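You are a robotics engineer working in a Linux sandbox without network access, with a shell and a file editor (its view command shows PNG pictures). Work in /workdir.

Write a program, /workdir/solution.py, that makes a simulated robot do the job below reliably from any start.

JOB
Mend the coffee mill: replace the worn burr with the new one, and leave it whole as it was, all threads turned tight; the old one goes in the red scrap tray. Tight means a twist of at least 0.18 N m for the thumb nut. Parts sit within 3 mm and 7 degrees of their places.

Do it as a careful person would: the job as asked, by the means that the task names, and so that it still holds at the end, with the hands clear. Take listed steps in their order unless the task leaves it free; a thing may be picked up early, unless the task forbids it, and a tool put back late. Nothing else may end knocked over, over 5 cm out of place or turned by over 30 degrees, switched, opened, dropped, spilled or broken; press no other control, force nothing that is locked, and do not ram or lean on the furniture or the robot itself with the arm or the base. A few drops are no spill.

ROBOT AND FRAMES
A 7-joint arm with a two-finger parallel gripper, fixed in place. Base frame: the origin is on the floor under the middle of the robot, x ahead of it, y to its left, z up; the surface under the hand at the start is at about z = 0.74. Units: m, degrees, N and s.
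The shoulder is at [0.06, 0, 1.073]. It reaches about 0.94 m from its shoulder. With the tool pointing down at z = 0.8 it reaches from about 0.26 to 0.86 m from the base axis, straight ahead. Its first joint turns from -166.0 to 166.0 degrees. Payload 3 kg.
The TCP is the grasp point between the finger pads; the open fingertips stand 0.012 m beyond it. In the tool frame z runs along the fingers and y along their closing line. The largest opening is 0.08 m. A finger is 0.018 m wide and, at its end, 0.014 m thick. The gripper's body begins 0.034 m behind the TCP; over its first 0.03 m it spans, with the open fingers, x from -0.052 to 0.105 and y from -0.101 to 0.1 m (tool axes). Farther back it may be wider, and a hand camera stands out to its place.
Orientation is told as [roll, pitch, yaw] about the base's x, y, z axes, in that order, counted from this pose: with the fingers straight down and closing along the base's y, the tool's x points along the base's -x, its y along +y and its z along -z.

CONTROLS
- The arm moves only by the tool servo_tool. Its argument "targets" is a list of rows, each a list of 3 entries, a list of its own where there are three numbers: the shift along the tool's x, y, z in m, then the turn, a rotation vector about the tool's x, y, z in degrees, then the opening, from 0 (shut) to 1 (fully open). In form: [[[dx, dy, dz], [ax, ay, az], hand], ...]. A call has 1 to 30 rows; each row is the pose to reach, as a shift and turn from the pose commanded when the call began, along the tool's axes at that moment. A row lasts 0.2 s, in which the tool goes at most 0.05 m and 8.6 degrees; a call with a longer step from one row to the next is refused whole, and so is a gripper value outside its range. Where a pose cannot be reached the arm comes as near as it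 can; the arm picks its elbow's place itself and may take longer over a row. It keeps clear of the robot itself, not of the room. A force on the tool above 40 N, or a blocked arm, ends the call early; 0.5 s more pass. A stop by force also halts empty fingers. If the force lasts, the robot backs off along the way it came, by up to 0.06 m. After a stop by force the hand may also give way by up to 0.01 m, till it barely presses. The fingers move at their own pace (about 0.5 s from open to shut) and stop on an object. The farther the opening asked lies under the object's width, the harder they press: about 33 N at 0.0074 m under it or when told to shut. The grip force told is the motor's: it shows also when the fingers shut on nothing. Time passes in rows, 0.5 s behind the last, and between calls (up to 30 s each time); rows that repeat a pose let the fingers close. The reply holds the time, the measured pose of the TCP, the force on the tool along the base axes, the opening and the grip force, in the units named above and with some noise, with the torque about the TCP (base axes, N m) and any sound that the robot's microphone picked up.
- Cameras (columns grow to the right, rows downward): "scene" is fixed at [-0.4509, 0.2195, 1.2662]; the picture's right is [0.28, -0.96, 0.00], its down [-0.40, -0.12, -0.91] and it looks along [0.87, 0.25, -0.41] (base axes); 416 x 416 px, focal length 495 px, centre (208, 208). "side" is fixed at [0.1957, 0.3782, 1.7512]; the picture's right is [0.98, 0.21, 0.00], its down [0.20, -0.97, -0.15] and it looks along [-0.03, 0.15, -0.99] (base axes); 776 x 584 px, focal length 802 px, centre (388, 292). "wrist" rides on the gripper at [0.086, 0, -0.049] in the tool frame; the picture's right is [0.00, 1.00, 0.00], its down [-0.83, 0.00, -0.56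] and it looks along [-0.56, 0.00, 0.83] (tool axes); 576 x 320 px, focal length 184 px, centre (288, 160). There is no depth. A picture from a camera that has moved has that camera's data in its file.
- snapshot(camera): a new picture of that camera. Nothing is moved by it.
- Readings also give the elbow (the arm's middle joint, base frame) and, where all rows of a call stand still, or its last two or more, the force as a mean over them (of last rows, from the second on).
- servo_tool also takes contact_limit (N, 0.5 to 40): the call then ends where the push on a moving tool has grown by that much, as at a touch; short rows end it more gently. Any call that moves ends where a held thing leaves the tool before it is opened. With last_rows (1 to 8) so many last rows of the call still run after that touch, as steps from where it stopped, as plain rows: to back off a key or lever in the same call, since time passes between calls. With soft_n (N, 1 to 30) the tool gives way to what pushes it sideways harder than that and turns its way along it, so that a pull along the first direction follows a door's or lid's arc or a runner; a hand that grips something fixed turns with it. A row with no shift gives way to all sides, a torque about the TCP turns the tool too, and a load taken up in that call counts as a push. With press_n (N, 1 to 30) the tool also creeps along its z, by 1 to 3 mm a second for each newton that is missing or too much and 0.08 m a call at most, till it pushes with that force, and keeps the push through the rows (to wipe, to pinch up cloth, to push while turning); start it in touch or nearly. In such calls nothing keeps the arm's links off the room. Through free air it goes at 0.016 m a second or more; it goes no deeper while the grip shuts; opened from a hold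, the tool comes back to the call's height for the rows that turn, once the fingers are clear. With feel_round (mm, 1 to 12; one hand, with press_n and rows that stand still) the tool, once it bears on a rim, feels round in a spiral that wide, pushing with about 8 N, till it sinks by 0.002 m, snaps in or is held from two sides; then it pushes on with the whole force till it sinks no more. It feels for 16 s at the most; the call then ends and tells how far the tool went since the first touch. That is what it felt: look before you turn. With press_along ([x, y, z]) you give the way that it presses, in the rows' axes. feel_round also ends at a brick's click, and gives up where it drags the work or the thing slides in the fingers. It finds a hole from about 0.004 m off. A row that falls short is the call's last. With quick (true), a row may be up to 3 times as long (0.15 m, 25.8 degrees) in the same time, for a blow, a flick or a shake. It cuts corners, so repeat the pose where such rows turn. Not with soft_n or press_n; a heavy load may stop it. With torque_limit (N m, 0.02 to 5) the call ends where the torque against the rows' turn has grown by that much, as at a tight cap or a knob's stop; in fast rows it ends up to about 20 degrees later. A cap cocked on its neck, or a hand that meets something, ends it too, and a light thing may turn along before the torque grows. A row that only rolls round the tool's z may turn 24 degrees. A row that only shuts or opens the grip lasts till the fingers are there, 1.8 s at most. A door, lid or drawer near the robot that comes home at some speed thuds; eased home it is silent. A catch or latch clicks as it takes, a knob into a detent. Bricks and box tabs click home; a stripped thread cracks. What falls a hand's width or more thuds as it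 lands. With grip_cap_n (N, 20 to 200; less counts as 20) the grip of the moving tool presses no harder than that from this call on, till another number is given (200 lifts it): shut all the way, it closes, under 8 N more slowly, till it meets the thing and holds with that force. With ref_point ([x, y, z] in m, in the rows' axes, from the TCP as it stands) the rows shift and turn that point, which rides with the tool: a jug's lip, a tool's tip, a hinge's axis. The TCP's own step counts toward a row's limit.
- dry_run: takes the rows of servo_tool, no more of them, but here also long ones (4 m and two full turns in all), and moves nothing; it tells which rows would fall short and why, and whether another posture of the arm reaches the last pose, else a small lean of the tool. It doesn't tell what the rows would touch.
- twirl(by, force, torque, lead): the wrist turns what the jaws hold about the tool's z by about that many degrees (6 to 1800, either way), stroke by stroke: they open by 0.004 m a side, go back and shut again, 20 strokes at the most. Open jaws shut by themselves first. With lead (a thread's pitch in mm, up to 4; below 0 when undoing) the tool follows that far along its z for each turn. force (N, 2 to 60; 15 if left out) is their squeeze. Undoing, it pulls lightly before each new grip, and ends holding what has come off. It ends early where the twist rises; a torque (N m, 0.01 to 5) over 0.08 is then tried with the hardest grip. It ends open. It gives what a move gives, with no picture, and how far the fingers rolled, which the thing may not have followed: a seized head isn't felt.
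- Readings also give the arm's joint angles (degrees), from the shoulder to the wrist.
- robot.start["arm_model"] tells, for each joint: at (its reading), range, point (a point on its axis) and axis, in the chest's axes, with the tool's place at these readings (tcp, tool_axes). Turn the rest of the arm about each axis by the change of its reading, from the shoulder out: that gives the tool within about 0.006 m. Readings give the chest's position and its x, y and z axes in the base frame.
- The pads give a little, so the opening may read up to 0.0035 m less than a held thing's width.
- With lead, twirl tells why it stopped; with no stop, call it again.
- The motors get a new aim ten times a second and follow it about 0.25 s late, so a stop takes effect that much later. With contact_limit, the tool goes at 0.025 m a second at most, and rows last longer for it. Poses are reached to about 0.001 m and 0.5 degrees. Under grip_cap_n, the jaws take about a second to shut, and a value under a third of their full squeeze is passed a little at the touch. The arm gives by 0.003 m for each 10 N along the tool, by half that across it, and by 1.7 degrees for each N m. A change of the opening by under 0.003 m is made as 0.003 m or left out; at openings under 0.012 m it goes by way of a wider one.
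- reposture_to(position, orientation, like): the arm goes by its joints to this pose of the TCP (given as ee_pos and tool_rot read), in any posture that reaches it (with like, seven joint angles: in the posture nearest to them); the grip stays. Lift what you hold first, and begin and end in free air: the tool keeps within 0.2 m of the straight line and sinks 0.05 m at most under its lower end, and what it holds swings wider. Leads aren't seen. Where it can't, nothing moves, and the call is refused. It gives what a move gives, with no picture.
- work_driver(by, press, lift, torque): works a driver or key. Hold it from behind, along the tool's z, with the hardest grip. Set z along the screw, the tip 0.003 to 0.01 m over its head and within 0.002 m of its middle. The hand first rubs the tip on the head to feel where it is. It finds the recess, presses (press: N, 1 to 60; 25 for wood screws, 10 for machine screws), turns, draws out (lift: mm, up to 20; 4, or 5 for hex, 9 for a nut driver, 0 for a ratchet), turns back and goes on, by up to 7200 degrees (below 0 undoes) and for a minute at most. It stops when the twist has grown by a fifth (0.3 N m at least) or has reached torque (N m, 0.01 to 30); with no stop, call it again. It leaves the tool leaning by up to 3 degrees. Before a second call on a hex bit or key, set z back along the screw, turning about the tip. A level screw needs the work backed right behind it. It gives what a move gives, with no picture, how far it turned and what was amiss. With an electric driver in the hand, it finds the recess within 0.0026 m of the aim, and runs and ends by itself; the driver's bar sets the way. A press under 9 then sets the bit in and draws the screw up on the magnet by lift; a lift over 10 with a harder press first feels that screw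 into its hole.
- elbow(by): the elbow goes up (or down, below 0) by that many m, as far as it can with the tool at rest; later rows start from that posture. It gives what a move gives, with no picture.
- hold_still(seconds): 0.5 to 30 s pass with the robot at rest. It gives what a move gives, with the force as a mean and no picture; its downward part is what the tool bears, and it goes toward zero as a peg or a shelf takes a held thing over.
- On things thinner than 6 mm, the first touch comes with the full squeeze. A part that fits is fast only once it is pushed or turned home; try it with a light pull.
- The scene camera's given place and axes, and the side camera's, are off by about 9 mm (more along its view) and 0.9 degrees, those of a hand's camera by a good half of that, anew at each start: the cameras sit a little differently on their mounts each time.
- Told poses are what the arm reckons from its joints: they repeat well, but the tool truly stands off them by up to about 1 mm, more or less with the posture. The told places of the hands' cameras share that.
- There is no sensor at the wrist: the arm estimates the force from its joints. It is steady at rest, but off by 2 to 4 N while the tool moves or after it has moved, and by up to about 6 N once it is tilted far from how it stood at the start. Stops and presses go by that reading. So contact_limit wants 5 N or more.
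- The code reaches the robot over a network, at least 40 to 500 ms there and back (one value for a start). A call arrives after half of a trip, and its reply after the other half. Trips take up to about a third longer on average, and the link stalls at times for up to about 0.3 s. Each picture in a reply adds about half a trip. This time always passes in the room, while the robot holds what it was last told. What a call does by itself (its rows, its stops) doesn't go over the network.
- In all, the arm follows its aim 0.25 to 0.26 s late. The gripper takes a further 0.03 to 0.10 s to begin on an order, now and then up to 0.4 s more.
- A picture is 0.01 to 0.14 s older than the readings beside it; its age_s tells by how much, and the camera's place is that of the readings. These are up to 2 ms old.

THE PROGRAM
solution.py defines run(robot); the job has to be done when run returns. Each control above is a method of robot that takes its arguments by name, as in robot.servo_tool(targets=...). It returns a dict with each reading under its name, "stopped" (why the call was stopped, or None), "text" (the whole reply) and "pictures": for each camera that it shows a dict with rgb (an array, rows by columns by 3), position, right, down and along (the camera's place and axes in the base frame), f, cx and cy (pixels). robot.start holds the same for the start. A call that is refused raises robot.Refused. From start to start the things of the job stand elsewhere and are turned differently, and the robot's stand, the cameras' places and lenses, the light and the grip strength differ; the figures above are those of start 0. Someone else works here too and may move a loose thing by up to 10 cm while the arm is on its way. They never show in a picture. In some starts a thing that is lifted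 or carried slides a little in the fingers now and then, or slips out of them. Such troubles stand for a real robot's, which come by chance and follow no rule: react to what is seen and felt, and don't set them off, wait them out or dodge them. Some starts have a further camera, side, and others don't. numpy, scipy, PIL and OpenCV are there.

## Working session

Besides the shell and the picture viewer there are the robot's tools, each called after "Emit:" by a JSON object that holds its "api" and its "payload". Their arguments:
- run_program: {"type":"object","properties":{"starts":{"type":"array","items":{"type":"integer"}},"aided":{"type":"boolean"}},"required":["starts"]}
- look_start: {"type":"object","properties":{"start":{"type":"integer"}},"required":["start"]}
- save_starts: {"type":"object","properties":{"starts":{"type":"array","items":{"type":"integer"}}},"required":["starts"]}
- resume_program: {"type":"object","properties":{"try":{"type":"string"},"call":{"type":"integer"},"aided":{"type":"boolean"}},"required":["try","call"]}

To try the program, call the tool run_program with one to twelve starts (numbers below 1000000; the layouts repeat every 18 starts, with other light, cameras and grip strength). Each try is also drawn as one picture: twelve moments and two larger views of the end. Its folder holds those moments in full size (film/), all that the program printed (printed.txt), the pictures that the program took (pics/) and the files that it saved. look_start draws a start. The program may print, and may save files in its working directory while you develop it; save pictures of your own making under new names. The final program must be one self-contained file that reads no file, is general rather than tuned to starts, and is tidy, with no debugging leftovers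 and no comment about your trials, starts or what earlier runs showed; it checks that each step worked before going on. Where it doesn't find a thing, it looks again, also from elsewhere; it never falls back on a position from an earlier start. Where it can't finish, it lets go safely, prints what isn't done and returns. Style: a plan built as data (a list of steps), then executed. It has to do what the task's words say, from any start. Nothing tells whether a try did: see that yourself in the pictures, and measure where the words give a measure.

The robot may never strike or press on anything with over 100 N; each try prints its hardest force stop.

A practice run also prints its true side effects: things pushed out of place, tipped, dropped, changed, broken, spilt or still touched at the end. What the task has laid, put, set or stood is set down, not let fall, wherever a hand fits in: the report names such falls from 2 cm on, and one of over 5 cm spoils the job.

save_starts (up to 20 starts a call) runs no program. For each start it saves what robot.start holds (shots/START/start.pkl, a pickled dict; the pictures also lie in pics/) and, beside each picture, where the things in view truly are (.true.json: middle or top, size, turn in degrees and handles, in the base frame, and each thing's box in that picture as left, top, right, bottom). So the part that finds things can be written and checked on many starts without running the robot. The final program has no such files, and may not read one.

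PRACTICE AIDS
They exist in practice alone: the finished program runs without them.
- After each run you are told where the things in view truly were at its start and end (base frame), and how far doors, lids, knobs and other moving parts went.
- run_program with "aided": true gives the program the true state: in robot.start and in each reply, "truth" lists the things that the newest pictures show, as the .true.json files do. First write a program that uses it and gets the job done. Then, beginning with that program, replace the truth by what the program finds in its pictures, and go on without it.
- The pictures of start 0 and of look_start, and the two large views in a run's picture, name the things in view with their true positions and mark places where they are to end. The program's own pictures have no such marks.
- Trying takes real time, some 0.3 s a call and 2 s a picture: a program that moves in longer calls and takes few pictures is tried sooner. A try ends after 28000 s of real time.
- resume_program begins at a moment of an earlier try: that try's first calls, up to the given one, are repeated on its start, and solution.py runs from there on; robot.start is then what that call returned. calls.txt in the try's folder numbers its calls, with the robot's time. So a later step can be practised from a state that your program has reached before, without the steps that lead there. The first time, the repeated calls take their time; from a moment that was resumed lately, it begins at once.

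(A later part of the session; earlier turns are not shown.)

View /workdir/runs/012_start5/film.png

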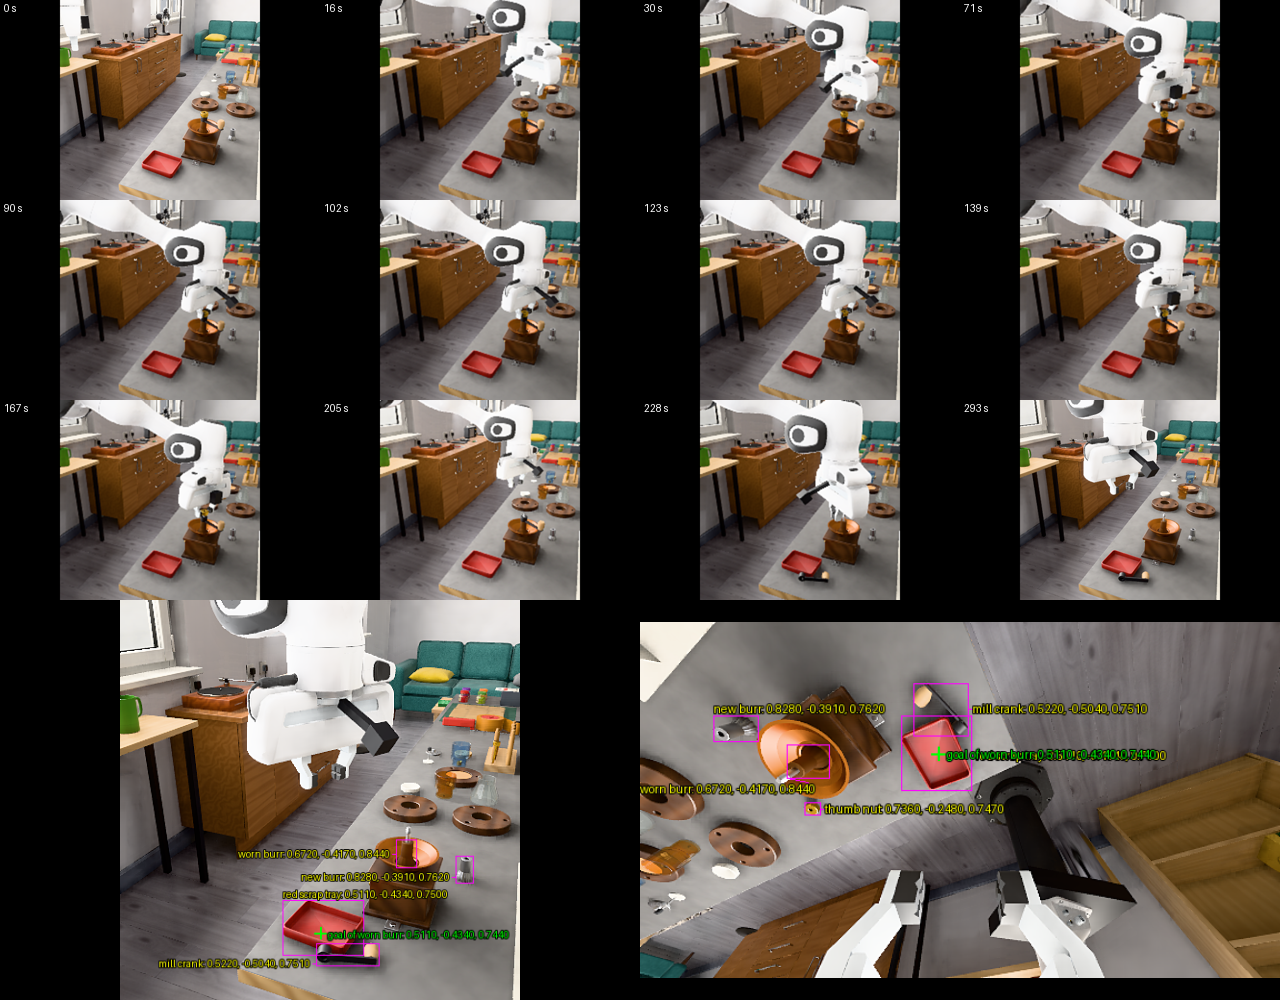

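```bash
cd /workdir; wc -l src/*.py dev/*.py; cat src/a_head.py src/b_arm.py
```

```text
   101 src/a_head.py
   174 src/b_arm.py
   122 src/c_shapes.py
    74 src/c_things.py
   260 src/d_vision.py
   121 src/e_bench.py
   169 src/f_sight.py
   384 src/g_job.py
    25 dev/armvis.py
    41 dev/base.py
    27 dev/drop.py
    27 dev/holds.py
    33 dev/logs.py
    21 dev/mont.py
    29 dev/ortho.py
    18 dev/overview.py
    28 dev/rec.py
    20 dev/replay.py
     9 dev/show.py
    23 dev/survey.py
    14 dev/t1.py
    15 dev/t10.py
    13 dev/t11.py
    10 dev/t12.py
    13 dev/t13.py
     8 dev/t14.py
     6 dev/t15.py
    12 dev/t16.py
    10 dev/t17.py
    53 dev/t18.py
    11 dev/t19.py
    30 dev/t2.py
    15 dev/t20.py
     9 dev/t21.py
    23 dev/t3.py
    17 dev/t4.py
    10 dev/t5.py
    29 dev/t6.py
    10 dev/t7.py
    16 dev/t8.py
    25 dev/t9.py
    57 dev/trace.py
    18 dev/tri.py
     7 dev/v1.py
     5 dev/v2.py
    17 dev/zoom0.py
  2159 total
"""Replace the burr of a hand coffee mill.

The hand camera finds the mill, the tray and the parts by fitting their outlines to its
pictures.  Every grasp is chosen for reach and clearance, and every step of PLAN checks
its own result.  Lengths are in metres, angles in degrees, poses are 4 x 4 matrices.
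"""
from dataclasses import dataclass, replace

import cv2
import numpy as np
from scipy.spatial.transform import Rotation

UP = np.array([0.0, 0.0, 1.0])


class Failed(Exception):
    """A step cannot be finished."""


class Slipped(Exception):
    """The held part has left the fingers."""


# ---------------------------------------------------------------------------- geometry

def pose(position=(0, 0, 0), turn=(0, 0, 0)):
    """The pose with this position and this rotation vector."""
    result = np.eye(4)
    result[:3, :3] = cv2.Rodrigues(np.radians(np.asarray(turn, float)))[0]
    result[:3, 3] = position
    return result


def upright(position, yaw=0.0):
    return pose(position, (0, 0, yaw))


FINGERS_DOWN = pose(turn=(0, 180, 0))


def tool_pose(position, yaw, lean=0.0):
    """The tool pointing down; a positive lean about its closing line lifts the camera."""
    return upright(position, yaw) @ FINGERS_DOWN @ pose(turn=(0, lean, 0))


def raised(frame, by):
    return pose(UP * by) @ frame


def at_height(frame, z):
    return raised(frame, z - frame[2, 3])


def inverse(frame):
    return np.linalg.inv(frame)


def apply(frame, points):
    return np.asarray(points) @ frame[:3, :3].T + frame[:3, 3]


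def turn_of(frame):
    return Rotation.from_matrix(frame[:3, :3]).as_rotvec(degrees=True)


def bearing(vector):
    return np.degrees(np.arctan2(vector[1], vector[0]))


def heading(angle):
    """Level unit vectors at these bearings."""
    angle = np.radians(angle)
    return np.stack([np.cos(angle), np.sin(angle), np.zeros_like(angle)], -1)


def wrap(angle):
    return (angle + 180.0) % 360.0 - 180.0


def tilt_of(frame):
    return np.degrees(np.arccos(np.clip(frame[2, 2], -1, 1)))


def apart(a, b):
    """The level distance between two poses."""
    return np.linalg.norm(a[:2, 3] - b[:2, 3])


def grid(*ranges):
    """All combinations of the given values, one to a row."""
    return np.stack(np.meshgrid(*ranges, indexing="ij"), -1).reshape(-1, len(ranges))


def box_distance(points, low, high):
    outside = np.maximum(np.subtract(low, points), np.subtract(points, high))
    return np.linalg.norm(np.maximum(outside, 0), axis=-1) + np.minimum(outside.max(-1), 0)


def box_corners(low, high):
    return grid(*zip(low, high))


# ----------------------------------------------------------------------------- the arm

FULL_OPENING = 0.08
FINGERTIP = 0.012
HAND_BOXES = (((-0.031, -0.103, -0.125), (0.031, 0.103, -0.035)),      # body
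              ((-0.053, -0.020, -0.075), (-0.030, 0.020, -0.034)),     # block on its back
              ((0.030, -0.020, -0.095), (0.115, 0.020, -0.036)),       # camera
              ((-0.045, -0.095, -0.165), (0.045, 0.045, -0.105)))      # flange


def finger_boxes(opening):
    half = opening / 2
    boxes = []
    for near, far, thick in ((-0.010, FINGERTIP, 0.016), (-0.036, -0.010, 0.028)):
        boxes.append(((-0.011, half, near), (0.011, half + thick, far)))
        boxes.append(((-0.011, -half - thick, near), (0.011, -half, far)))
    return tuple(boxes)


class Kinematics:
    """The arm's joints, and its links as capsules."""

    def __init__(self, start):
        model = start["arm_model"]
        chest = pose(start["chest position"])
        chest[:3, :3] = np.transpose(start["chest axes"])
        self.zero = np.array(model["at"])
        self.low, self.high = np.transpose(model["range"])
        self.points = apply(chest, model["point"])
        self.axes = np.array(model["axis"]) @ chest[:3, :3].T
        tool = pose(model["tcp"])
        tool[:3, :3] = Rotation.from_matrix(np.transpose(model["tool_axes"])).as_matrix()
        self.tool = chest @ tool
        self.shoulder = self.points[1]
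        self.roll_middle = (self.low[6] + self.high[6]) / 2
        elbow, wrist = self.points[3], self.points[5]
        hinge, forearm, side, down = self.axes[3:]
        head = self.points[6] + down * ((wrist - self.points[6]) @ down)
        self.capsules = ((2, self.shoulder, elbow, 0.075),
                         (3, elbow - 0.05 * hinge, elbow + 0.05 * hinge, 0.07),
                         (3, elbow, wrist - 0.2 * forearm, 0.075),
                         (4, wrist - 0.2 * forearm, wrist + 0.085 * side, 0.058),
                         (5, wrist, head, 0.065),
                         (5, head - 0.04 * down, head + 0.05 * down, 0.052))

    def links(self, joints):
        frames, frame = [], np.eye(4)
        for point, axis, angle in zip(self.points, self.axes, joints - self.zero):
            step = pose(turn=axis * angle)
            step[:3, 3] = point - step[:3, :3] @ point
            frame = frame @ step
            frames.append(frame)
        return np.array(frames)

    def forward(self, joints):
        return self.links(joints)[-1] @ self.tool

    def solve(self, target, seed):
        """Joints that reach the target with the seed's third joint, or None."""
        joints, free = np.array(seed, float), [0, 1, 3, 4, 5, 6]
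        for _ in range(30):
            links = self.links(joints)
            tool = links[-1] @ self.tool
            error = np.r_[target[:3, 3] - tool[:3, 3], 0.3 * np.radians(turn_of(target @ inverse(tool)))]
            if np.linalg.norm(error) < 2e-4:
                inside = np.all(joints > self.low + 8) and np.all(joints < self.high - 8)
                return joints if inside and joints[3] > 42 else None
            axes = np.einsum("nij,nj->ni", links[:, :3, :3], self.axes)
            points = np.einsum("nij,nj->ni", links[:, :3, :3], self.points) + links[:, :3, 3]
            jacobian = np.c_[np.cross(axes, tool[:3, 3] - points), 0.3 * axes][free]
            step = np.degrees(np.linalg.solve(jacobian @ jacobian.T + 1e-4 * np.eye(6), jacobian @ error))
            joints[free] += step * min(1, 25 / np.abs(step).max())
        return None

    def posture(self, target, swing=0.0):
        """Joints for the target with the elbow up and swung sideways by about that much."""
        azimuth = bearing(target[:3, 3] - self.shoulder)
        roll = wrap(azimuth - bearing(target[:3, 1]) + 90 - self.roll_middle) + self.roll_middle
        return self.solve(target, [azimuth - swing / 2, 20, swing, 100, 0, 60, roll])

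    def link_clearance(self, joints, cloud):
        links, nearest = self.links(joints), np.inf
        for link, a, b, radius in self.capsules:
            a, b = apply(links[link], [a, b])
            along = np.clip((cloud - a) @ (b - a) / np.sum((b - a) ** 2), 0, 1)
            nearest = min(nearest, np.linalg.norm(cloud - a - along[:, None] * (b - a), axis=1).min() - radius)
        return nearest


def clearance(tool, boxes, cloud):
    """The least distance from boxes that ride with the tool to the points of a cloud."""
    local = apply(inverse(tool), cloud)
    local = local[np.sum(local ** 2, 1) < 0.25 ** 2]
    return min(box_distance(local, *box).min(initial=0.1) for box in boxes)


class Arm:
    """The robot's controls in terms of poses in the base frame."""

    def __init__(self, robot):
        self.robot = robot
        self.kinematics = Kinematics(robot.start)
        self.reading = robot.start
        self.aim = self.tool
        self.opening = min(self.width, FULL_OPENING)
        self.holding = False

    @property
    def tool(self):
        frame = pose(self.reading["ee_pos"])
        frame[:3, :3] = Rotation.from_euler("xyz", self.reading["tool_rot"], degrees=True).as_matrix()
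        return frame @ FINGERS_DOWN

    @property
    def joints(self):
        return np.array(self.reading["joint angles"])

    @property
    def width(self):
        return self.reading["grip_width"]

    @property
    def twist(self):
        """The torque about the upright that acts on the tool."""
        return self.reading["ft_torque"][2]

    def _note(self, reply, aim):
        """Takes in a reply, and tells whether the call ran to its end."""
        self.reading = reply
        astray = np.linalg.norm(aim[:3, 3] - self.tool[:3, 3]) > 0.003
        self.aim = self.tool if reply["stopped"] or astray else aim
        if self.holding and (self.width < 0.004 or "left the tool" in (reply["stopped"] or "")):
            self.holding = False
            raise Slipped
        return not reply["stopped"]

    def rows(self, rows, **options):
        """Runs rows of (shift, turn, opening), given in the tool's axes."""
        targets = [[np.asarray(shift, float).tolist(), np.asarray(turn, float).tolist(), opening / FULL_OPENING]
                   for shift, turn, opening in rows]
        self.opening = rows[-1][2]
        return self._note(self.robot.servo_tool(targets=targets, **options), self.aim @ pose(*rows[-1][:2]))

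    def line(self, target, step=0.025, **options):
        """Moves straight to the target; False if something stopped the tool on the way."""
        change = inverse(self.aim) @ target
        shift, turn = change[:3, 3], turn_of(change)
        count = int(np.clip(np.ceil(max(np.linalg.norm(shift) / step, np.linalg.norm(turn) / 7)), 1, 29))
        shares = np.minimum(np.arange(1, count + 2) / count, 1)
        return self.rows([(shift * share, turn * share, self.opening) for share in shares], **options)

    def roll(self, angle, rise=0.0):
        """Turns the upright tool about its axis, anticlockwise as seen from above."""
        count = int(np.ceil(abs(angle) / 20))
        shares = np.minimum(np.arange(1, count + 2) / count, 1)
        return self.rows([(-UP * rise * share, -UP * angle * share, self.opening) for share in shares])

    def feel_down(self, radius):
        """Presses the load down, and feels round in a spiral till it sinks."""
        self.rows([((0, 0, 0), (0, 0, 0), self.opening)] * 10, press_n=8, feel_round=radius * 1000,
                  press_along=(-UP @ self.aim[:3, :3]).tolist())

    def swing(self, target, joints):
        """Goes by the joints to the target, in the given posture."""
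        angles = Rotation.from_matrix((target @ FINGERS_DOWN)[:3, :3]).as_euler("xyz", degrees=True)
        reply = self.robot.reposture_to(position=target[:3, 3].tolist(), orientation=angles.tolist(),
                                        like=joints.tolist())
        return self._note(reply, target)

    def set_fingers(self, opening, **options):
        self.holding = False
        self.rows([((0, 0, 0), (0, 0, 0), opening)] * 2, **options)
```

```bash
cd /workdir; cat src/c_shapes.py src/c_things.py src/d_vision.py
```

```text
# ------------------------------------------------------------------------------ shapes

def segment(a, b, spacing):
    """Points and tangents along a straight edge."""
    length = np.sqrt((b - a) @ (b - a))
    count = int(round(length / spacing))
    shares = (np.arange(count)[:, None] + 0.5) / max(count, 1)
    return a + shares * (b - a), np.broadcast_to((b - a) / length, (count, 3))


def passage(points, rays, low, high):
    """How far along each ray it enters and leaves a box."""
    near, far = ((corner - points) / np.where(rays == 0, 1e-9, rays) for corner in (low, high))
    return np.maximum(np.minimum(near, far).max(1), 0), np.maximum(near, far).min(1)


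class Lathe:
    """A solid turned about an upright axis from (radius, height) corners, foot first."""

    def __init__(self, corners, bore=0.0, rings=None, at=(0, 0, 0), hollow=False):
        self.radii, self.heights = np.transpose(corners) / 1000
        self.bore, self.at, self.hollow = bore / 1000, np.divide(at, 1000), hollow
        ends = [(bore, corners[0][1]), (bore, corners[-1][1])] if bore else []
        self.rings = np.divide(list(corners if rings is None else rings) + ends, 1000)

    def blocks(self, points, rays):
        widest, points = self.radii.max(), points - self.at
        enter, leave = passage(points, rays, (-widest, -widest, self.heights[0]), (widest, widest, self.heights[-1]))
        blocked = leave > enter + 5e-4
        along = np.linspace(enter[blocked], leave[blocked], 16)[1:-1]
        x, y, z = points[blocked].T[:, None] + rays[blocked].T[:, None] * along
        radius = np.hypot(x, y)
        inside = (radius > self.bore) & (radius < np.interp(z, self.heights, self.radii) - 3e-4)
        blocked[blocked] = inside.any(0) & ~(self.hollow & inside.all(0))
        return blocked

    def lines(self, eye, spacing):
        """Points and tangents of its rings, and of its flanks as the eye sees them."""
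        for radius, height in self.rings:
            count = int(max(10, 2 * np.pi * radius / spacing))
            out = heading(np.arange(count) * 360 / count)
            yield self.at + radius * out + height * UP, out[:, [1, 0, 2]] * (-1, 1, 0)
        eye = eye - self.at
        for r0, r1, z0, z1 in zip(self.radii, self.radii[1:], self.heights, self.heights[1:]):
            cosine = (r0 + (r1 - r0) / (z1 - z0) * (eye[2] - z0)) / max(np.hypot(*eye[:2]), 1e-6)
            if abs(cosine) < 1:
                for out in heading(bearing(eye) + np.degrees(np.arccos(cosine)) * np.array([-1, 1])):
                    yield segment(self.at + r0 * out + z0 * UP, self.at + r1 * out + z1 * UP, spacing)

    def surface(self, spacing):
        corners, rings = np.c_[self.radii, self.heights], []
        for a, b in zip(corners, corners[1:]):
            for radius, z in np.linspace(a, b, int(np.linalg.norm(b - a) / spacing) + 2):
                angles = np.linspace(0, 360, int(2 * np.pi * radius / spacing) + 6, endpoint=False)
                rings.append(self.at + radius * heading(angles) + z * UP)
        return np.unique(np.vstack(rings), axis=0)


class Block:
    """A box between two corners."""

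    def __init__(self, low, high):
        self.low, self.high = np.divide(low, 1000), np.divide(high, 1000)
        self.corners = box_corners(self.low, self.high)

    def blocks(self, points, rays):
        enter, leave = passage(points, rays, self.low + 2e-4, self.high - 2e-4)
        return leave > enter

    def lines(self, eye, spacing):
        return [segment(self.corners[i], self.corners[i | bit], spacing)
                for i in range(8) for bit in (1, 2, 4) if not i & bit]

    def surface(self, spacing):
        points = grid(*(np.linspace(a, b, int((b - a) / spacing) + 2) for a, b in zip(self.low, self.high)))
        return points[box_distance(points[:, :2], self.low[:2], self.high[:2]) > -1e-4]


class Sheet:
    """A flat piece of card with three or four corners, of whose sides the first few are free edges."""

    def __init__(self, corners, free):
        self.corners, self.free = np.divide(corners, 1000), free
        self.sides = np.roll(self.corners, -1, 0) - self.corners
        self.normal = np.cross(*self.sides[:2])

    def blocks(self, points, rays):
        along = (self.corners[0] - points) @ self.normal / (rays @ self.normal + 1e-15)
        inward = np.cross(self.normal, self.sides)
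        inside = (points + along[:, None] * rays) @ inward.T > np.sum(self.corners * inward, 1)
        return (along > 0.002) & inside.all(1)

    def lines(self, eye, spacing):
        return [segment(corner, corner + side, spacing) for corner, side in zip(self.corners[:self.free], self.sides)]

    def surface(self, spacing):
        a, b, c, d = self.corners[[0, 1, 2, -1]]
        s, t = grid(*(np.linspace(0, 1, int(np.linalg.norm(e) / spacing) + 2) for e in (b - a, d - a))).T[..., None]
        return (a + s * (b - a)) * (1 - t) + (d + s * (c - d)) * t


class Shape:
    """Solids, given in millimetres, that make up one rigid body."""

    def __init__(self, *solids, spacing=0.002):
        self.solids, self.spacing = solids, spacing
        self.cloud = np.vstack([solid.surface(1.5 * spacing) for solid in solids])

    def hides(self, points, eye):
        """Which of the points it hides from the eye."""
        rays = eye - points
        rays /= np.linalg.norm(rays, axis=1, keepdims=True)
        return np.any([solid.blocks(points, rays) for solid in self.solids], 0)

    def outline(self, eye, spacing=None):
        """The edges that the eye sees, as points and tangents in the shape's own frame."""
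        lines = [line for solid in self.solids for line in solid.lines(eye, spacing or self.spacing)]
        points, tangents = map(np.vstack, zip(*lines))
        seen = ~self.hides(points, eye)
        return points[seen], tangents[seen]


# ------------------------------------------------------------------------------ things

# Colours as ranges of (log red - log green, log green - log blue, log green).
BROWN = (0.33, 0.45, -3), (0.75, 1.9, 0)
BRASS = (0.05, 0.45, -3), (0.38, 2.4, 1)
BEECH = (0.12, 0.16, -1.6), (0.34, 0.55, 1)
RED = (0.35, -0.15, -4), (2.2, 0.45, 0)
STEEL = (-0.08, -0.1, -3), (0.18, 0.22, 1)
BLACK = (-0.1, -0.15, -4), (0.35, 0.4, -1)
WHITE = (-0.06, -0.06, -0.45), (0.14, 0.2, 1)


@dataclass(eq=False)
class Thing:
    """A rigid thing, with its origin at the middle of its foot."""
    name: str
    shape: Shape
    symmetry: int      # the turn about its upright axis after which it looks the same; 0 if round
    colour: tuple
    patch: np.ndarray  # points of it that have this colour

    def resting(self, turn):
        """Its pose, turned like this, when it rests on a level top over the origin."""
        frame = pose(turn=turn_of(turn))
        middle = apply(frame, self.shape.solids[0].heights.mean() * UP)
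        return pose(-np.r_[middle[:2], apply(frame, self.shape.cloud)[:, 2].min()]) @ frame


@dataclass(eq=False)
class Part(Thing):
    seat: float        # height of its foot above the table in the whole mill
    grip: float        # height above its foot of the TCP that holds it
    waist: tuple       # the heights between which it is a cylinder
    width: float       # what the fingers read on that cylinder
    tumbles: tuple     # turns that leave it lying stably on a level top


SPINDLE_TOP = 0.155
THREAD_LENGTH = 0.007  # how far above its seat the nut leaves the thread
THREAD_PITCH = 0.00125
TRAY_FLOOR = 0.004
NUT_CORNERS = [(8, 0), (8, 4), (12.6, 4.1), (12.6, 14.4), (11.9, 15)]
NUT_RINGS = [(8, 0), (12.6, 4.1), (11.9, 15)]

MILL = Thing("mill", Shape(
    Block((-58, -58, 0), (58, 58, 7)), Block((-52, -52, 7), (52, 52, 74)), Block((-56, -56, 74), (56, 56, 79)),
    Lathe([(23, 79), (23, 86), (41, 95), (53, 107)], rings=[(54, 107), (50, 107.5)], hollow=True),
    Lathe([(4, 82), (4, 155)], rings=[]), spacing=0.004), 90, BROWN, Block((-30, -30, 25), (30, 30, 85)).corners)
WHOLE_MILL = replace(MILL, shape=Shape(
    *MILL.shape.solids[:-1], Lathe([(10.5, 107), (10.5, 143)], rings=[]),
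    Lathe(NUT_CORNERS, 3.9, NUT_RINGS[1:], at=(0, 0, 143)), spacing=0.003))
TRAY = Thing("scrap tray", Shape(Block((-55, -42.5, 0), (55, 42.5, 20)), spacing=0.004),
             180, RED, Block((-42, -30, 6), (42, 30, 16)).corners)
LEAFLET = Thing("leaflet stand", Shape(
    Sheet([(96, 210, 1), (-96, 210, 1), (-96, -210, 1), (96, -210, 1)], 3),
    Sheet([(96, 210, 1), (-56, 210, 265), (-56, -210, 265), (96, -210, 1)], 3),
    *(Sheet([(-90, y, 1), (96, y, 1), (-10, y, 184)], 0) for y in (-130, 130)), spacing=0.008),
    360, WHITE, np.array([(x, y, z) for x, z in ((-70, 0), (60, 0), (20, 132), (-40, 237)) for y in (-180, 0, 180)]) / 1000)

NUT = Part("thumb nut", Shape(Lathe(NUT_CORNERS, 3.9, NUT_RINGS)), 0, BRASS, Block((-7, -7, 5), (7, 7, 11)).corners,
           seat=0.143, grip=0.0145, waist=(0.004, 0.015), width=0.0248, tumbles=((0, 90, 0), (0, 180, 0)))
HUB = Thing("crank's hub", Shape(Lathe([(10.5, 0), (10.5, 16)], 3.8)), 0, BLACK, Block((-5, -5, 3), (5, 5, 13)).corners)
CRANK = Part("crank", Shape(
    *HUB.shape.solids, Block((9, -6, 0), (76, 6, 3)),
    Lathe([(7.8, 4), (11.2, 16), (11.1, 22), (8, 31)], rings=[(8, 31)], at=(70, 0, 0))),
    360, BEECH, Block((66, -4, 12), (74, 4, 26)).corners,
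    seat=0.127, grip=0.0145, waist=(0, 0.016), width=0.0214, tumbles=((90, 0, 0), (-90, 0, 0)))
NEW_BURR = Part("new burr", Shape(
    Lathe([(16.3, 0), (10.4, 19.5), (10.1, 20), (10.1, 44.4), (9.6, 45)], 3.8, [(16.3, 0), (10.1, 20), (9.6, 45)])),
    0, STEEL, Block((-5, -5, 14), (5, 5, 38)).corners,
    seat=0.082, grip=0.043, waist=(0.023, 0.045), width=0.0194, tumbles=((0, 98, 0),))
WORN_BURR = replace(NEW_BURR, name="worn burr", colour=BROWN)


# ------------------------------------------------------------------------------ seeing

class View:
    """A picture and the place of its camera."""

    def __init__(self, picture, mount=np.eye(4), tool=None, opening=FULL_OPENING):
        self.told = pose(picture["position"])
        self.told[:3, :3] = np.transpose([picture["right"], picture["down"], picture["along"]])
        self.frame = self.told @ mount
        self.focal, self.centre = picture["f"], np.array([picture["cx"], picture["cy"]]) - 0.5
        self.rgb = cv2.GaussianBlur(np.asarray(picture["rgb"], np.float32) / 255, (0, 0), 0.6)
        self.colour = np.log(self.rgb + 0.04) @ np.float32([[1, 0, 0], [-1, 1, 1], [0, -1, 0]])
        self.tints = {}
        self.tone = np.log(self.rgb + 0.12)
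        self.tone += 0.8 * (self.tone - self.tone.mean(2, keepdims=True))
        self.usable = np.ones(self.rgb.shape[:2], np.float32)
        if tool is not None:
            for box in finger_boxes(opening):
                corners = self.project(apply(tool, box_corners(*box)))
                cv2.fillConvexPoly(self.usable, cv2.convexHull(corners.round().astype(np.int32)), 0)
        dx, dy = (cv2.Scharr(self.tone, -1, *order, scale=1 / 32) for order in ((1, 0), (0, 1)))
        self.energy = (dx * dx + dy * dy).mean(2)
        doubled = np.dstack([(dx * dx - dy * dy).mean(2), 2 * (dx * dy).mean(2)])
        self.grain = doubled * (self.usable / (self.energy + 0.03 ** 2))[..., None]

    @property
    def eye(self):
        return self.frame[:3, 3]

    def project(self, points, frame=None):
        frame = self.frame if frame is None else frame
        x, y, z = frame[:3, :3].T @ points.reshape(-1, 3).T - (frame[:3, 3] @ frame[:3, :3])[:, None]
        scale = self.focal / np.maximum(z, 1e-3)
        return np.c_[self.centre[0] + scale * x, self.centre[1] + scale * y].reshape(*points.shape[:-1], 2)

    def normals(self, points, tangents):
        along = self.project(points + 1e-4 * tangents) - self.project(points)
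        along /= np.linalg.norm(along, axis=-1, keepdims=True) + 1e-12
        return along[..., ::-1] * (1, -1)

    def pixel_size(self, point):
        return np.linalg.norm(point - self.eye) / self.focal

    @staticmethod
    def sample(image, pixels):
        count = pixels.size // 2
        table = np.zeros((count // 500 + 1, 500, 2), np.float32)
        table.reshape(-1, 2)[:count] = pixels.reshape(-1, 2)
        values = cv2.remap(image, table.clip(-9, 9999), None, cv2.INTER_LINEAR).reshape(-1, *image.shape[2:])
        return values[:count].reshape(pixels.shape[:-1] + image.shape[2:])

    def sees(self, points, hidden_by=()):
        """Which points lie in the picture, clear of the fingers and of these (shape, pose) pairs."""
        seen = self.sample(self.usable, self.project(points)) > 0.99
        for shape, frame in hidden_by:
            back = inverse(frame)
            seen[seen] = ~shape.hides(apply(back, points[seen]), apply(back, self.eye))
        return seen

    def outline(self, shape, frame, spacing=None):
        """The edges of a shape at this pose, as points and tangents in the base frame."""
        points, tangents = shape.outline(apply(inverse(frame), self.eye), spacing)
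        return apply(frame, points), tangents @ frame[:3, :3].T

    def edges(self, points, tangents, reach):
        """For each point of an outline: the best edge across it, its normal and its weight."""
        pixels, normals = self.project(points), self.normals(points, tangents)
        steps = np.arange(-reach - 1, reach + 1.25, 0.5)
        line = pixels[:, None] + steps[:, None] * normals[:, None]
        sideways = normals[:, None, ::-1] * (1, -1)
        profile = sum(self.sample(self.tone, line + side * sideways) for side in (-0.8, 0, 0.8)) / 3
        slope = np.linalg.norm(profile[:, 2:] - profile[:, :-2], axis=2) / np.sqrt(3)
        before, here, after = slope[:, :-2], slope[:, 1:-1], slope[:, 2:]
        steps = steps[2:-2]
        merit = np.sqrt(here) * np.exp(-(steps / reach) ** 2) * (here >= before) * (here > after)
        best = np.arange(len(points)), merit.argmax(1)
        bend = np.maximum(2 * here[best] - before[best] - after[best], 1e-6)
        offset = steps[best[1]] + np.clip(0.25 * (after[best] - before[best]) / bend, -0.25, 0.25)
        found = pixels + offset[:, None] * normals
        weight = here[best] ** 2 / (here[best] ** 2 + 0.05 ** 2) * (merit[best] > 0)
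        return found, normals, weight * (self.sample(self.usable, line[:, [0, -1]]).min(1) > 0.99)

    def agreement(self, points, normals, grain):
        """How well the picture's edges run along an outline, point by point (1 at best)."""
        (nx, ny), field = normals.T, self.sample(grain, self.project(points))
        return field[..., 0] * (nx * nx - ny * ny) + field[..., 1] * 2 * nx * ny

    def tint(self, thing, frame, shifts=np.zeros((1, 3))):
        """How much of the thing's colour shows where it would lie, for each shift of the pose (1 at best)."""
        if thing.colour not in self.tints:
            miss = np.maximum(box_distance(self.colour, *thing.colour), 0)
            self.tints[thing.colour] = np.float32(np.exp(-(miss / 0.1) ** 2)) * self.usable
        pixels = self.project(apply(frame, thing.patch) + shifts[:, None])
        shown = np.maximum(self.sample(self.usable, pixels).mean(1), 0.6)
        return self.sample(self.tints[thing.colour], pixels).mean(1) / shown

    def likeness(self, thing, frame, hidden_by=()):
        """How much the picture looks like the thing at this pose (1 at best)."""
        points, tangents = self.outline(thing.shape, frame)
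        seen = self.sees(points, hidden_by)
        agreement = self.agreement(points[seen], self.normals(points[seen], tangents[seen]), self.grain)
        return agreement.sum() / max(seen.sum(), 0.6 * len(seen), 1) * min(1, 0.2 + self.tint(thing, frame)[0])


def search(views, thing, spots, turns, blur=1.0, count=1):
    """The poses, of all these spots and turns, at which the views look most like the thing."""
    scores = np.zeros((len(turns), len(spots)))
    tiles = np.unique(np.round((spots - spots.mean(0)) / (0.06 * blur)), axis=0, return_inverse=True)[1].ravel()
    for view in views:
        grain = cv2.GaussianBlur(view.grain, (0, 0), blur)
        for score, turn in zip(scores, turns):
            tint = view.tint(thing, turn, spots)
            for tile in np.unique(tiles[tint > 0.4]):
                here = (tiles == tile) & (tint > 0.4)
                middle = spots[here].mean(0)
                spacing = 3 * blur * view.pixel_size(middle)
                points, tangents = view.outline(thing.shape, pose(middle) @ turn, spacing)
                moved = points + (spots[here] - middle)[:, None]
                agreement = view.agreement(moved, view.normals(points, tangents), grain).mean(1)
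                score[here] += agreement * np.minimum(1, 0.2 + tint[here])
    best = []
    while len(best) < count and scores.max() > 0:
        turn, spot = np.unravel_index(scores.argmax(), scores.shape)
        best.append(pose(spots[spot]) @ turns[turn])
        scores[:, np.linalg.norm(spots - spots[spot], axis=1) < 0.012 * blur] = 0
    return best


def robust_step(residual, weight, spread, values, tolerance):
    """One Gauss-Newton step on pixel residuals, with a prior that holds the values near zero."""
    here = residual(values)
    jacobian = np.transpose([(residual(values + 1e-3 * unit) - here) / 1e-3 for unit in np.diag(spread)])
    step = np.zeros(len(values))
    for _ in range(4):
        trust = weight / (1 + ((here + jacobian @ step) / tolerance) ** 2) ** 2
        normal = jacobian.T * trust @ jacobian + np.eye(len(values))
        step = -np.linalg.solve(normal, jacobian.T * trust @ here + values / spread)
    return values + step * spread


def fit(views, shape, frame, spread, axes=None, mount_spread=None, reaches=(3, 2, 2, 1.5), hidden_by=()):
    """Refines a shape's pose, which may shift and turn by about its spread, in these axes or the base's.

    With a mount_spread the place of the camera is refined as well, alike in all the views.
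    """
    axes = pose(frame[:3, 3]) if axes is None else axes
    spread = np.maximum(np.r_[spread, mount_spread or ()], 1e-6)
    values, cameras = np.zeros(len(spread)), [view.frame for view in views]

    def poses(trial):
        change = pose(trial[6:9], trial[9:]) if mount_spread else np.eye(4)
        return axes @ pose(trial[:3], trial[3:6]) @ inverse(axes) @ frame, [camera @ change for camera in cameras]

    def residual(trial):
        moved, placed = poses(trial)
        return np.concatenate([np.sum((view.project(apply(moved, points), camera) - found) * normals, 1)
                               for view, camera, (points, found, normals, _) in zip(views, placed, matches)])

    for reach in reaches:
        now, matches = poses(values)[0], []
        for view in views:
            points, tangents = view.outline(shape, now)
            seen = view.sees(points, hidden_by)
            matches.append((apply(inverse(now), points[seen]), *view.edges(points[seen], tangents[seen], reach)))
        values = robust_step(residual, np.concatenate([match[-1] for match in matches]), spread, values, reach / 2)
        for view, camera in zip(views, poses(values)[1]):
            view.frame = camera
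    return poses(values)[0]


def calibrate(views, mill):
    """Corrects the hand camera's place in views from all round the whole mill; gives the mill's pose."""
    spots = mill[:3, 3] + grid(*[np.arange(-0.025, 0.026, 0.0025)] * 2, np.arange(-0.015, 0.016, 0.003))
    turn = pose(turn=turn_of(mill))
    seen = [(view, frame[:3, 3] - mill[:3, 3]) for view in views for frame in search([view], WHOLE_MILL, spots, [turn], 1.5)]
    if len(seen) < 3:
        raise Failed("the mill does not show from all sides")
    effects = np.vstack([np.c_[np.eye(3)[:, :2], -view.frame[:3, :3]] for view, _ in seen])
    shifts, weight = np.concatenate([shift for _, shift in seen]), np.ones(3 * len(seen))
    for _ in range(5):
        values = np.linalg.lstsq(effects * weight[:, None], shifts * weight, rcond=None)[0]
        weight = 1 / (1 + ((effects @ values - shifts) / 0.004) ** 2)
    for view in views:
        view.frame = view.frame @ pose(values[2:])
    return fit(views, WHOLE_MILL.shape, pose((*values[:2], 0)) @ mill, (0.005, 0.005, 0, 0, 0, 5),
               mount_spread=[0.005] * 3 + [0.5] * 3, reaches=(3, 2, 2, 1.5, 1.5, 1.5))


def disc(centre, radius, step):
    """Level spots round a centre."""
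    ticks = np.arange(-radius, radius + step / 2, step)
    spots = grid(ticks, ticks, [0])
    return centre + spots[np.linalg.norm(spots, axis=1) <= radius]


def ball(centre, radius, step):
    spots = grid(*[np.arange(-radius, radius + step / 2, step)] * 3)
    return centre + spots[np.linalg.norm(spots, axis=1) <= radius]


def likeness(views, thing, frame, hidden_by=()):
    """How much the better half of the views look like the thing at this pose."""
    values = sorted(view.likeness(thing, frame, hidden_by) for view in views)
    return np.mean(values[len(values) // 2:])


def best_first(sightings):
    return sorted(sightings, key=lambda sighting: -sighting[0])


def sightings(views, thing, spots, turns, spread, blur, hidden_by):
    """Pairs of likeness and pose for a thing at one of these spots and turns, the best first."""
    reaches = (3 * blur, 3 * blur, 2 * blur, 2, 1.5)
    poses = [fit(views, thing.shape, frame, spread, reaches=reaches, hidden_by=hidden_by)
             for frame in search(views, thing, spots, turns, blur, count=5)]
    return best_first((likeness(views, thing, frame, hidden_by), frame) for frame in poses)


def resting_sightings(views, thing, spots, blur=1.0, hidden_by=(), tumble=None):
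    """Sightings of a thing that stands on one of the spots, or lies there with this tumble."""
    rest = np.eye(4) if tumble is None else thing.resting(pose(turn=tumble))
    symmetry = thing.symmetry or 360 * (abs(rest[2, 2]) < 0.99)
    turns = [upright((0, 0, 0), yaw) @ rest for yaw in range(0, symmetry or 1, 5 if thing.symmetry > 180 else 10)]
    return sightings(views, thing, spots, turns, (0.005 * blur, 0.005 * blur, 0, 0, 0, 8), blur, hidden_by)


def free_sightings(views, part, spots, hidden_by):
    """Sightings of a part that lies any way up, with the middle of its round body at one of the spots."""
    body, spread = HUB if part is CRANK else part, [0.003] * 3 + [10] * 3
    middle = pose(-body.patch.mean(0))
    turns = [upright((0, 0, 0), toward) @ pose(turn=(0, tilt, 0)) @ middle for tilt in range(0, 181, 15)
             for toward in np.arange(0, 360, 15 / max(np.sin(np.radians(tilt)), 0.01))]
    spots = spots[np.sort([view.tint(body, middle, spots) for view in views], 0)[len(views) // 2] > 0.5]
    found = sightings(views, body, spots, turns, spread, 1.5, hidden_by) if len(spots) else []
    if body is part:
        return found
    spins = [pose(turn=(flip, 0, 0)) @ upright((0, 0, 0), spin) @ middle for flip in (0, 180) for spin in range(0, 360, 4)]
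    hubs = [frame @ inverse(middle) for _, frame in found[:3]]
    return best_first(sighting for hub in hubs for sighting in sightings(
        views, part, hub[None, :3, 3], [pose(turn=turn_of(hub)) @ spin for spin in spins], spread, 2.5, hidden_by))


def bare_table(views, centre, hidden_by):
    """Spots of the plain table top round a centre, and for each how far it is bare all round."""
    step, count = 0.004, 201
    ticks = (np.arange(count) - count // 2) * step
    spots = centre + grid(ticks, ticks, [0])
    sightings, plain = np.zeros((2, len(spots)))
    for view in views:
        seen = view.sees(spots, hidden_by)
        sightings += seen
        plain += seen & (view.sample(cv2.dilate(view.energy, np.ones((3, 3))), view.project(spots)) < 0.035 ** 2)
    plain = np.uint8((plain >= 2) & (plain > 0.4 * sightings))
    room = cv2.distanceTransform(np.pad(plain.reshape(count, count), 1), cv2.DIST_L2, 5)[1:-1, 1:-1] * step
    labels = cv2.connectedComponents(np.uint8(room > 0.012))[1].ravel()
    near = (np.linalg.norm(spots - centre, axis=1) < 0.12) & (labels > 0)
    joined = np.isin(labels, labels[near])
    return spots[joined], room.ravel()[joined]
```

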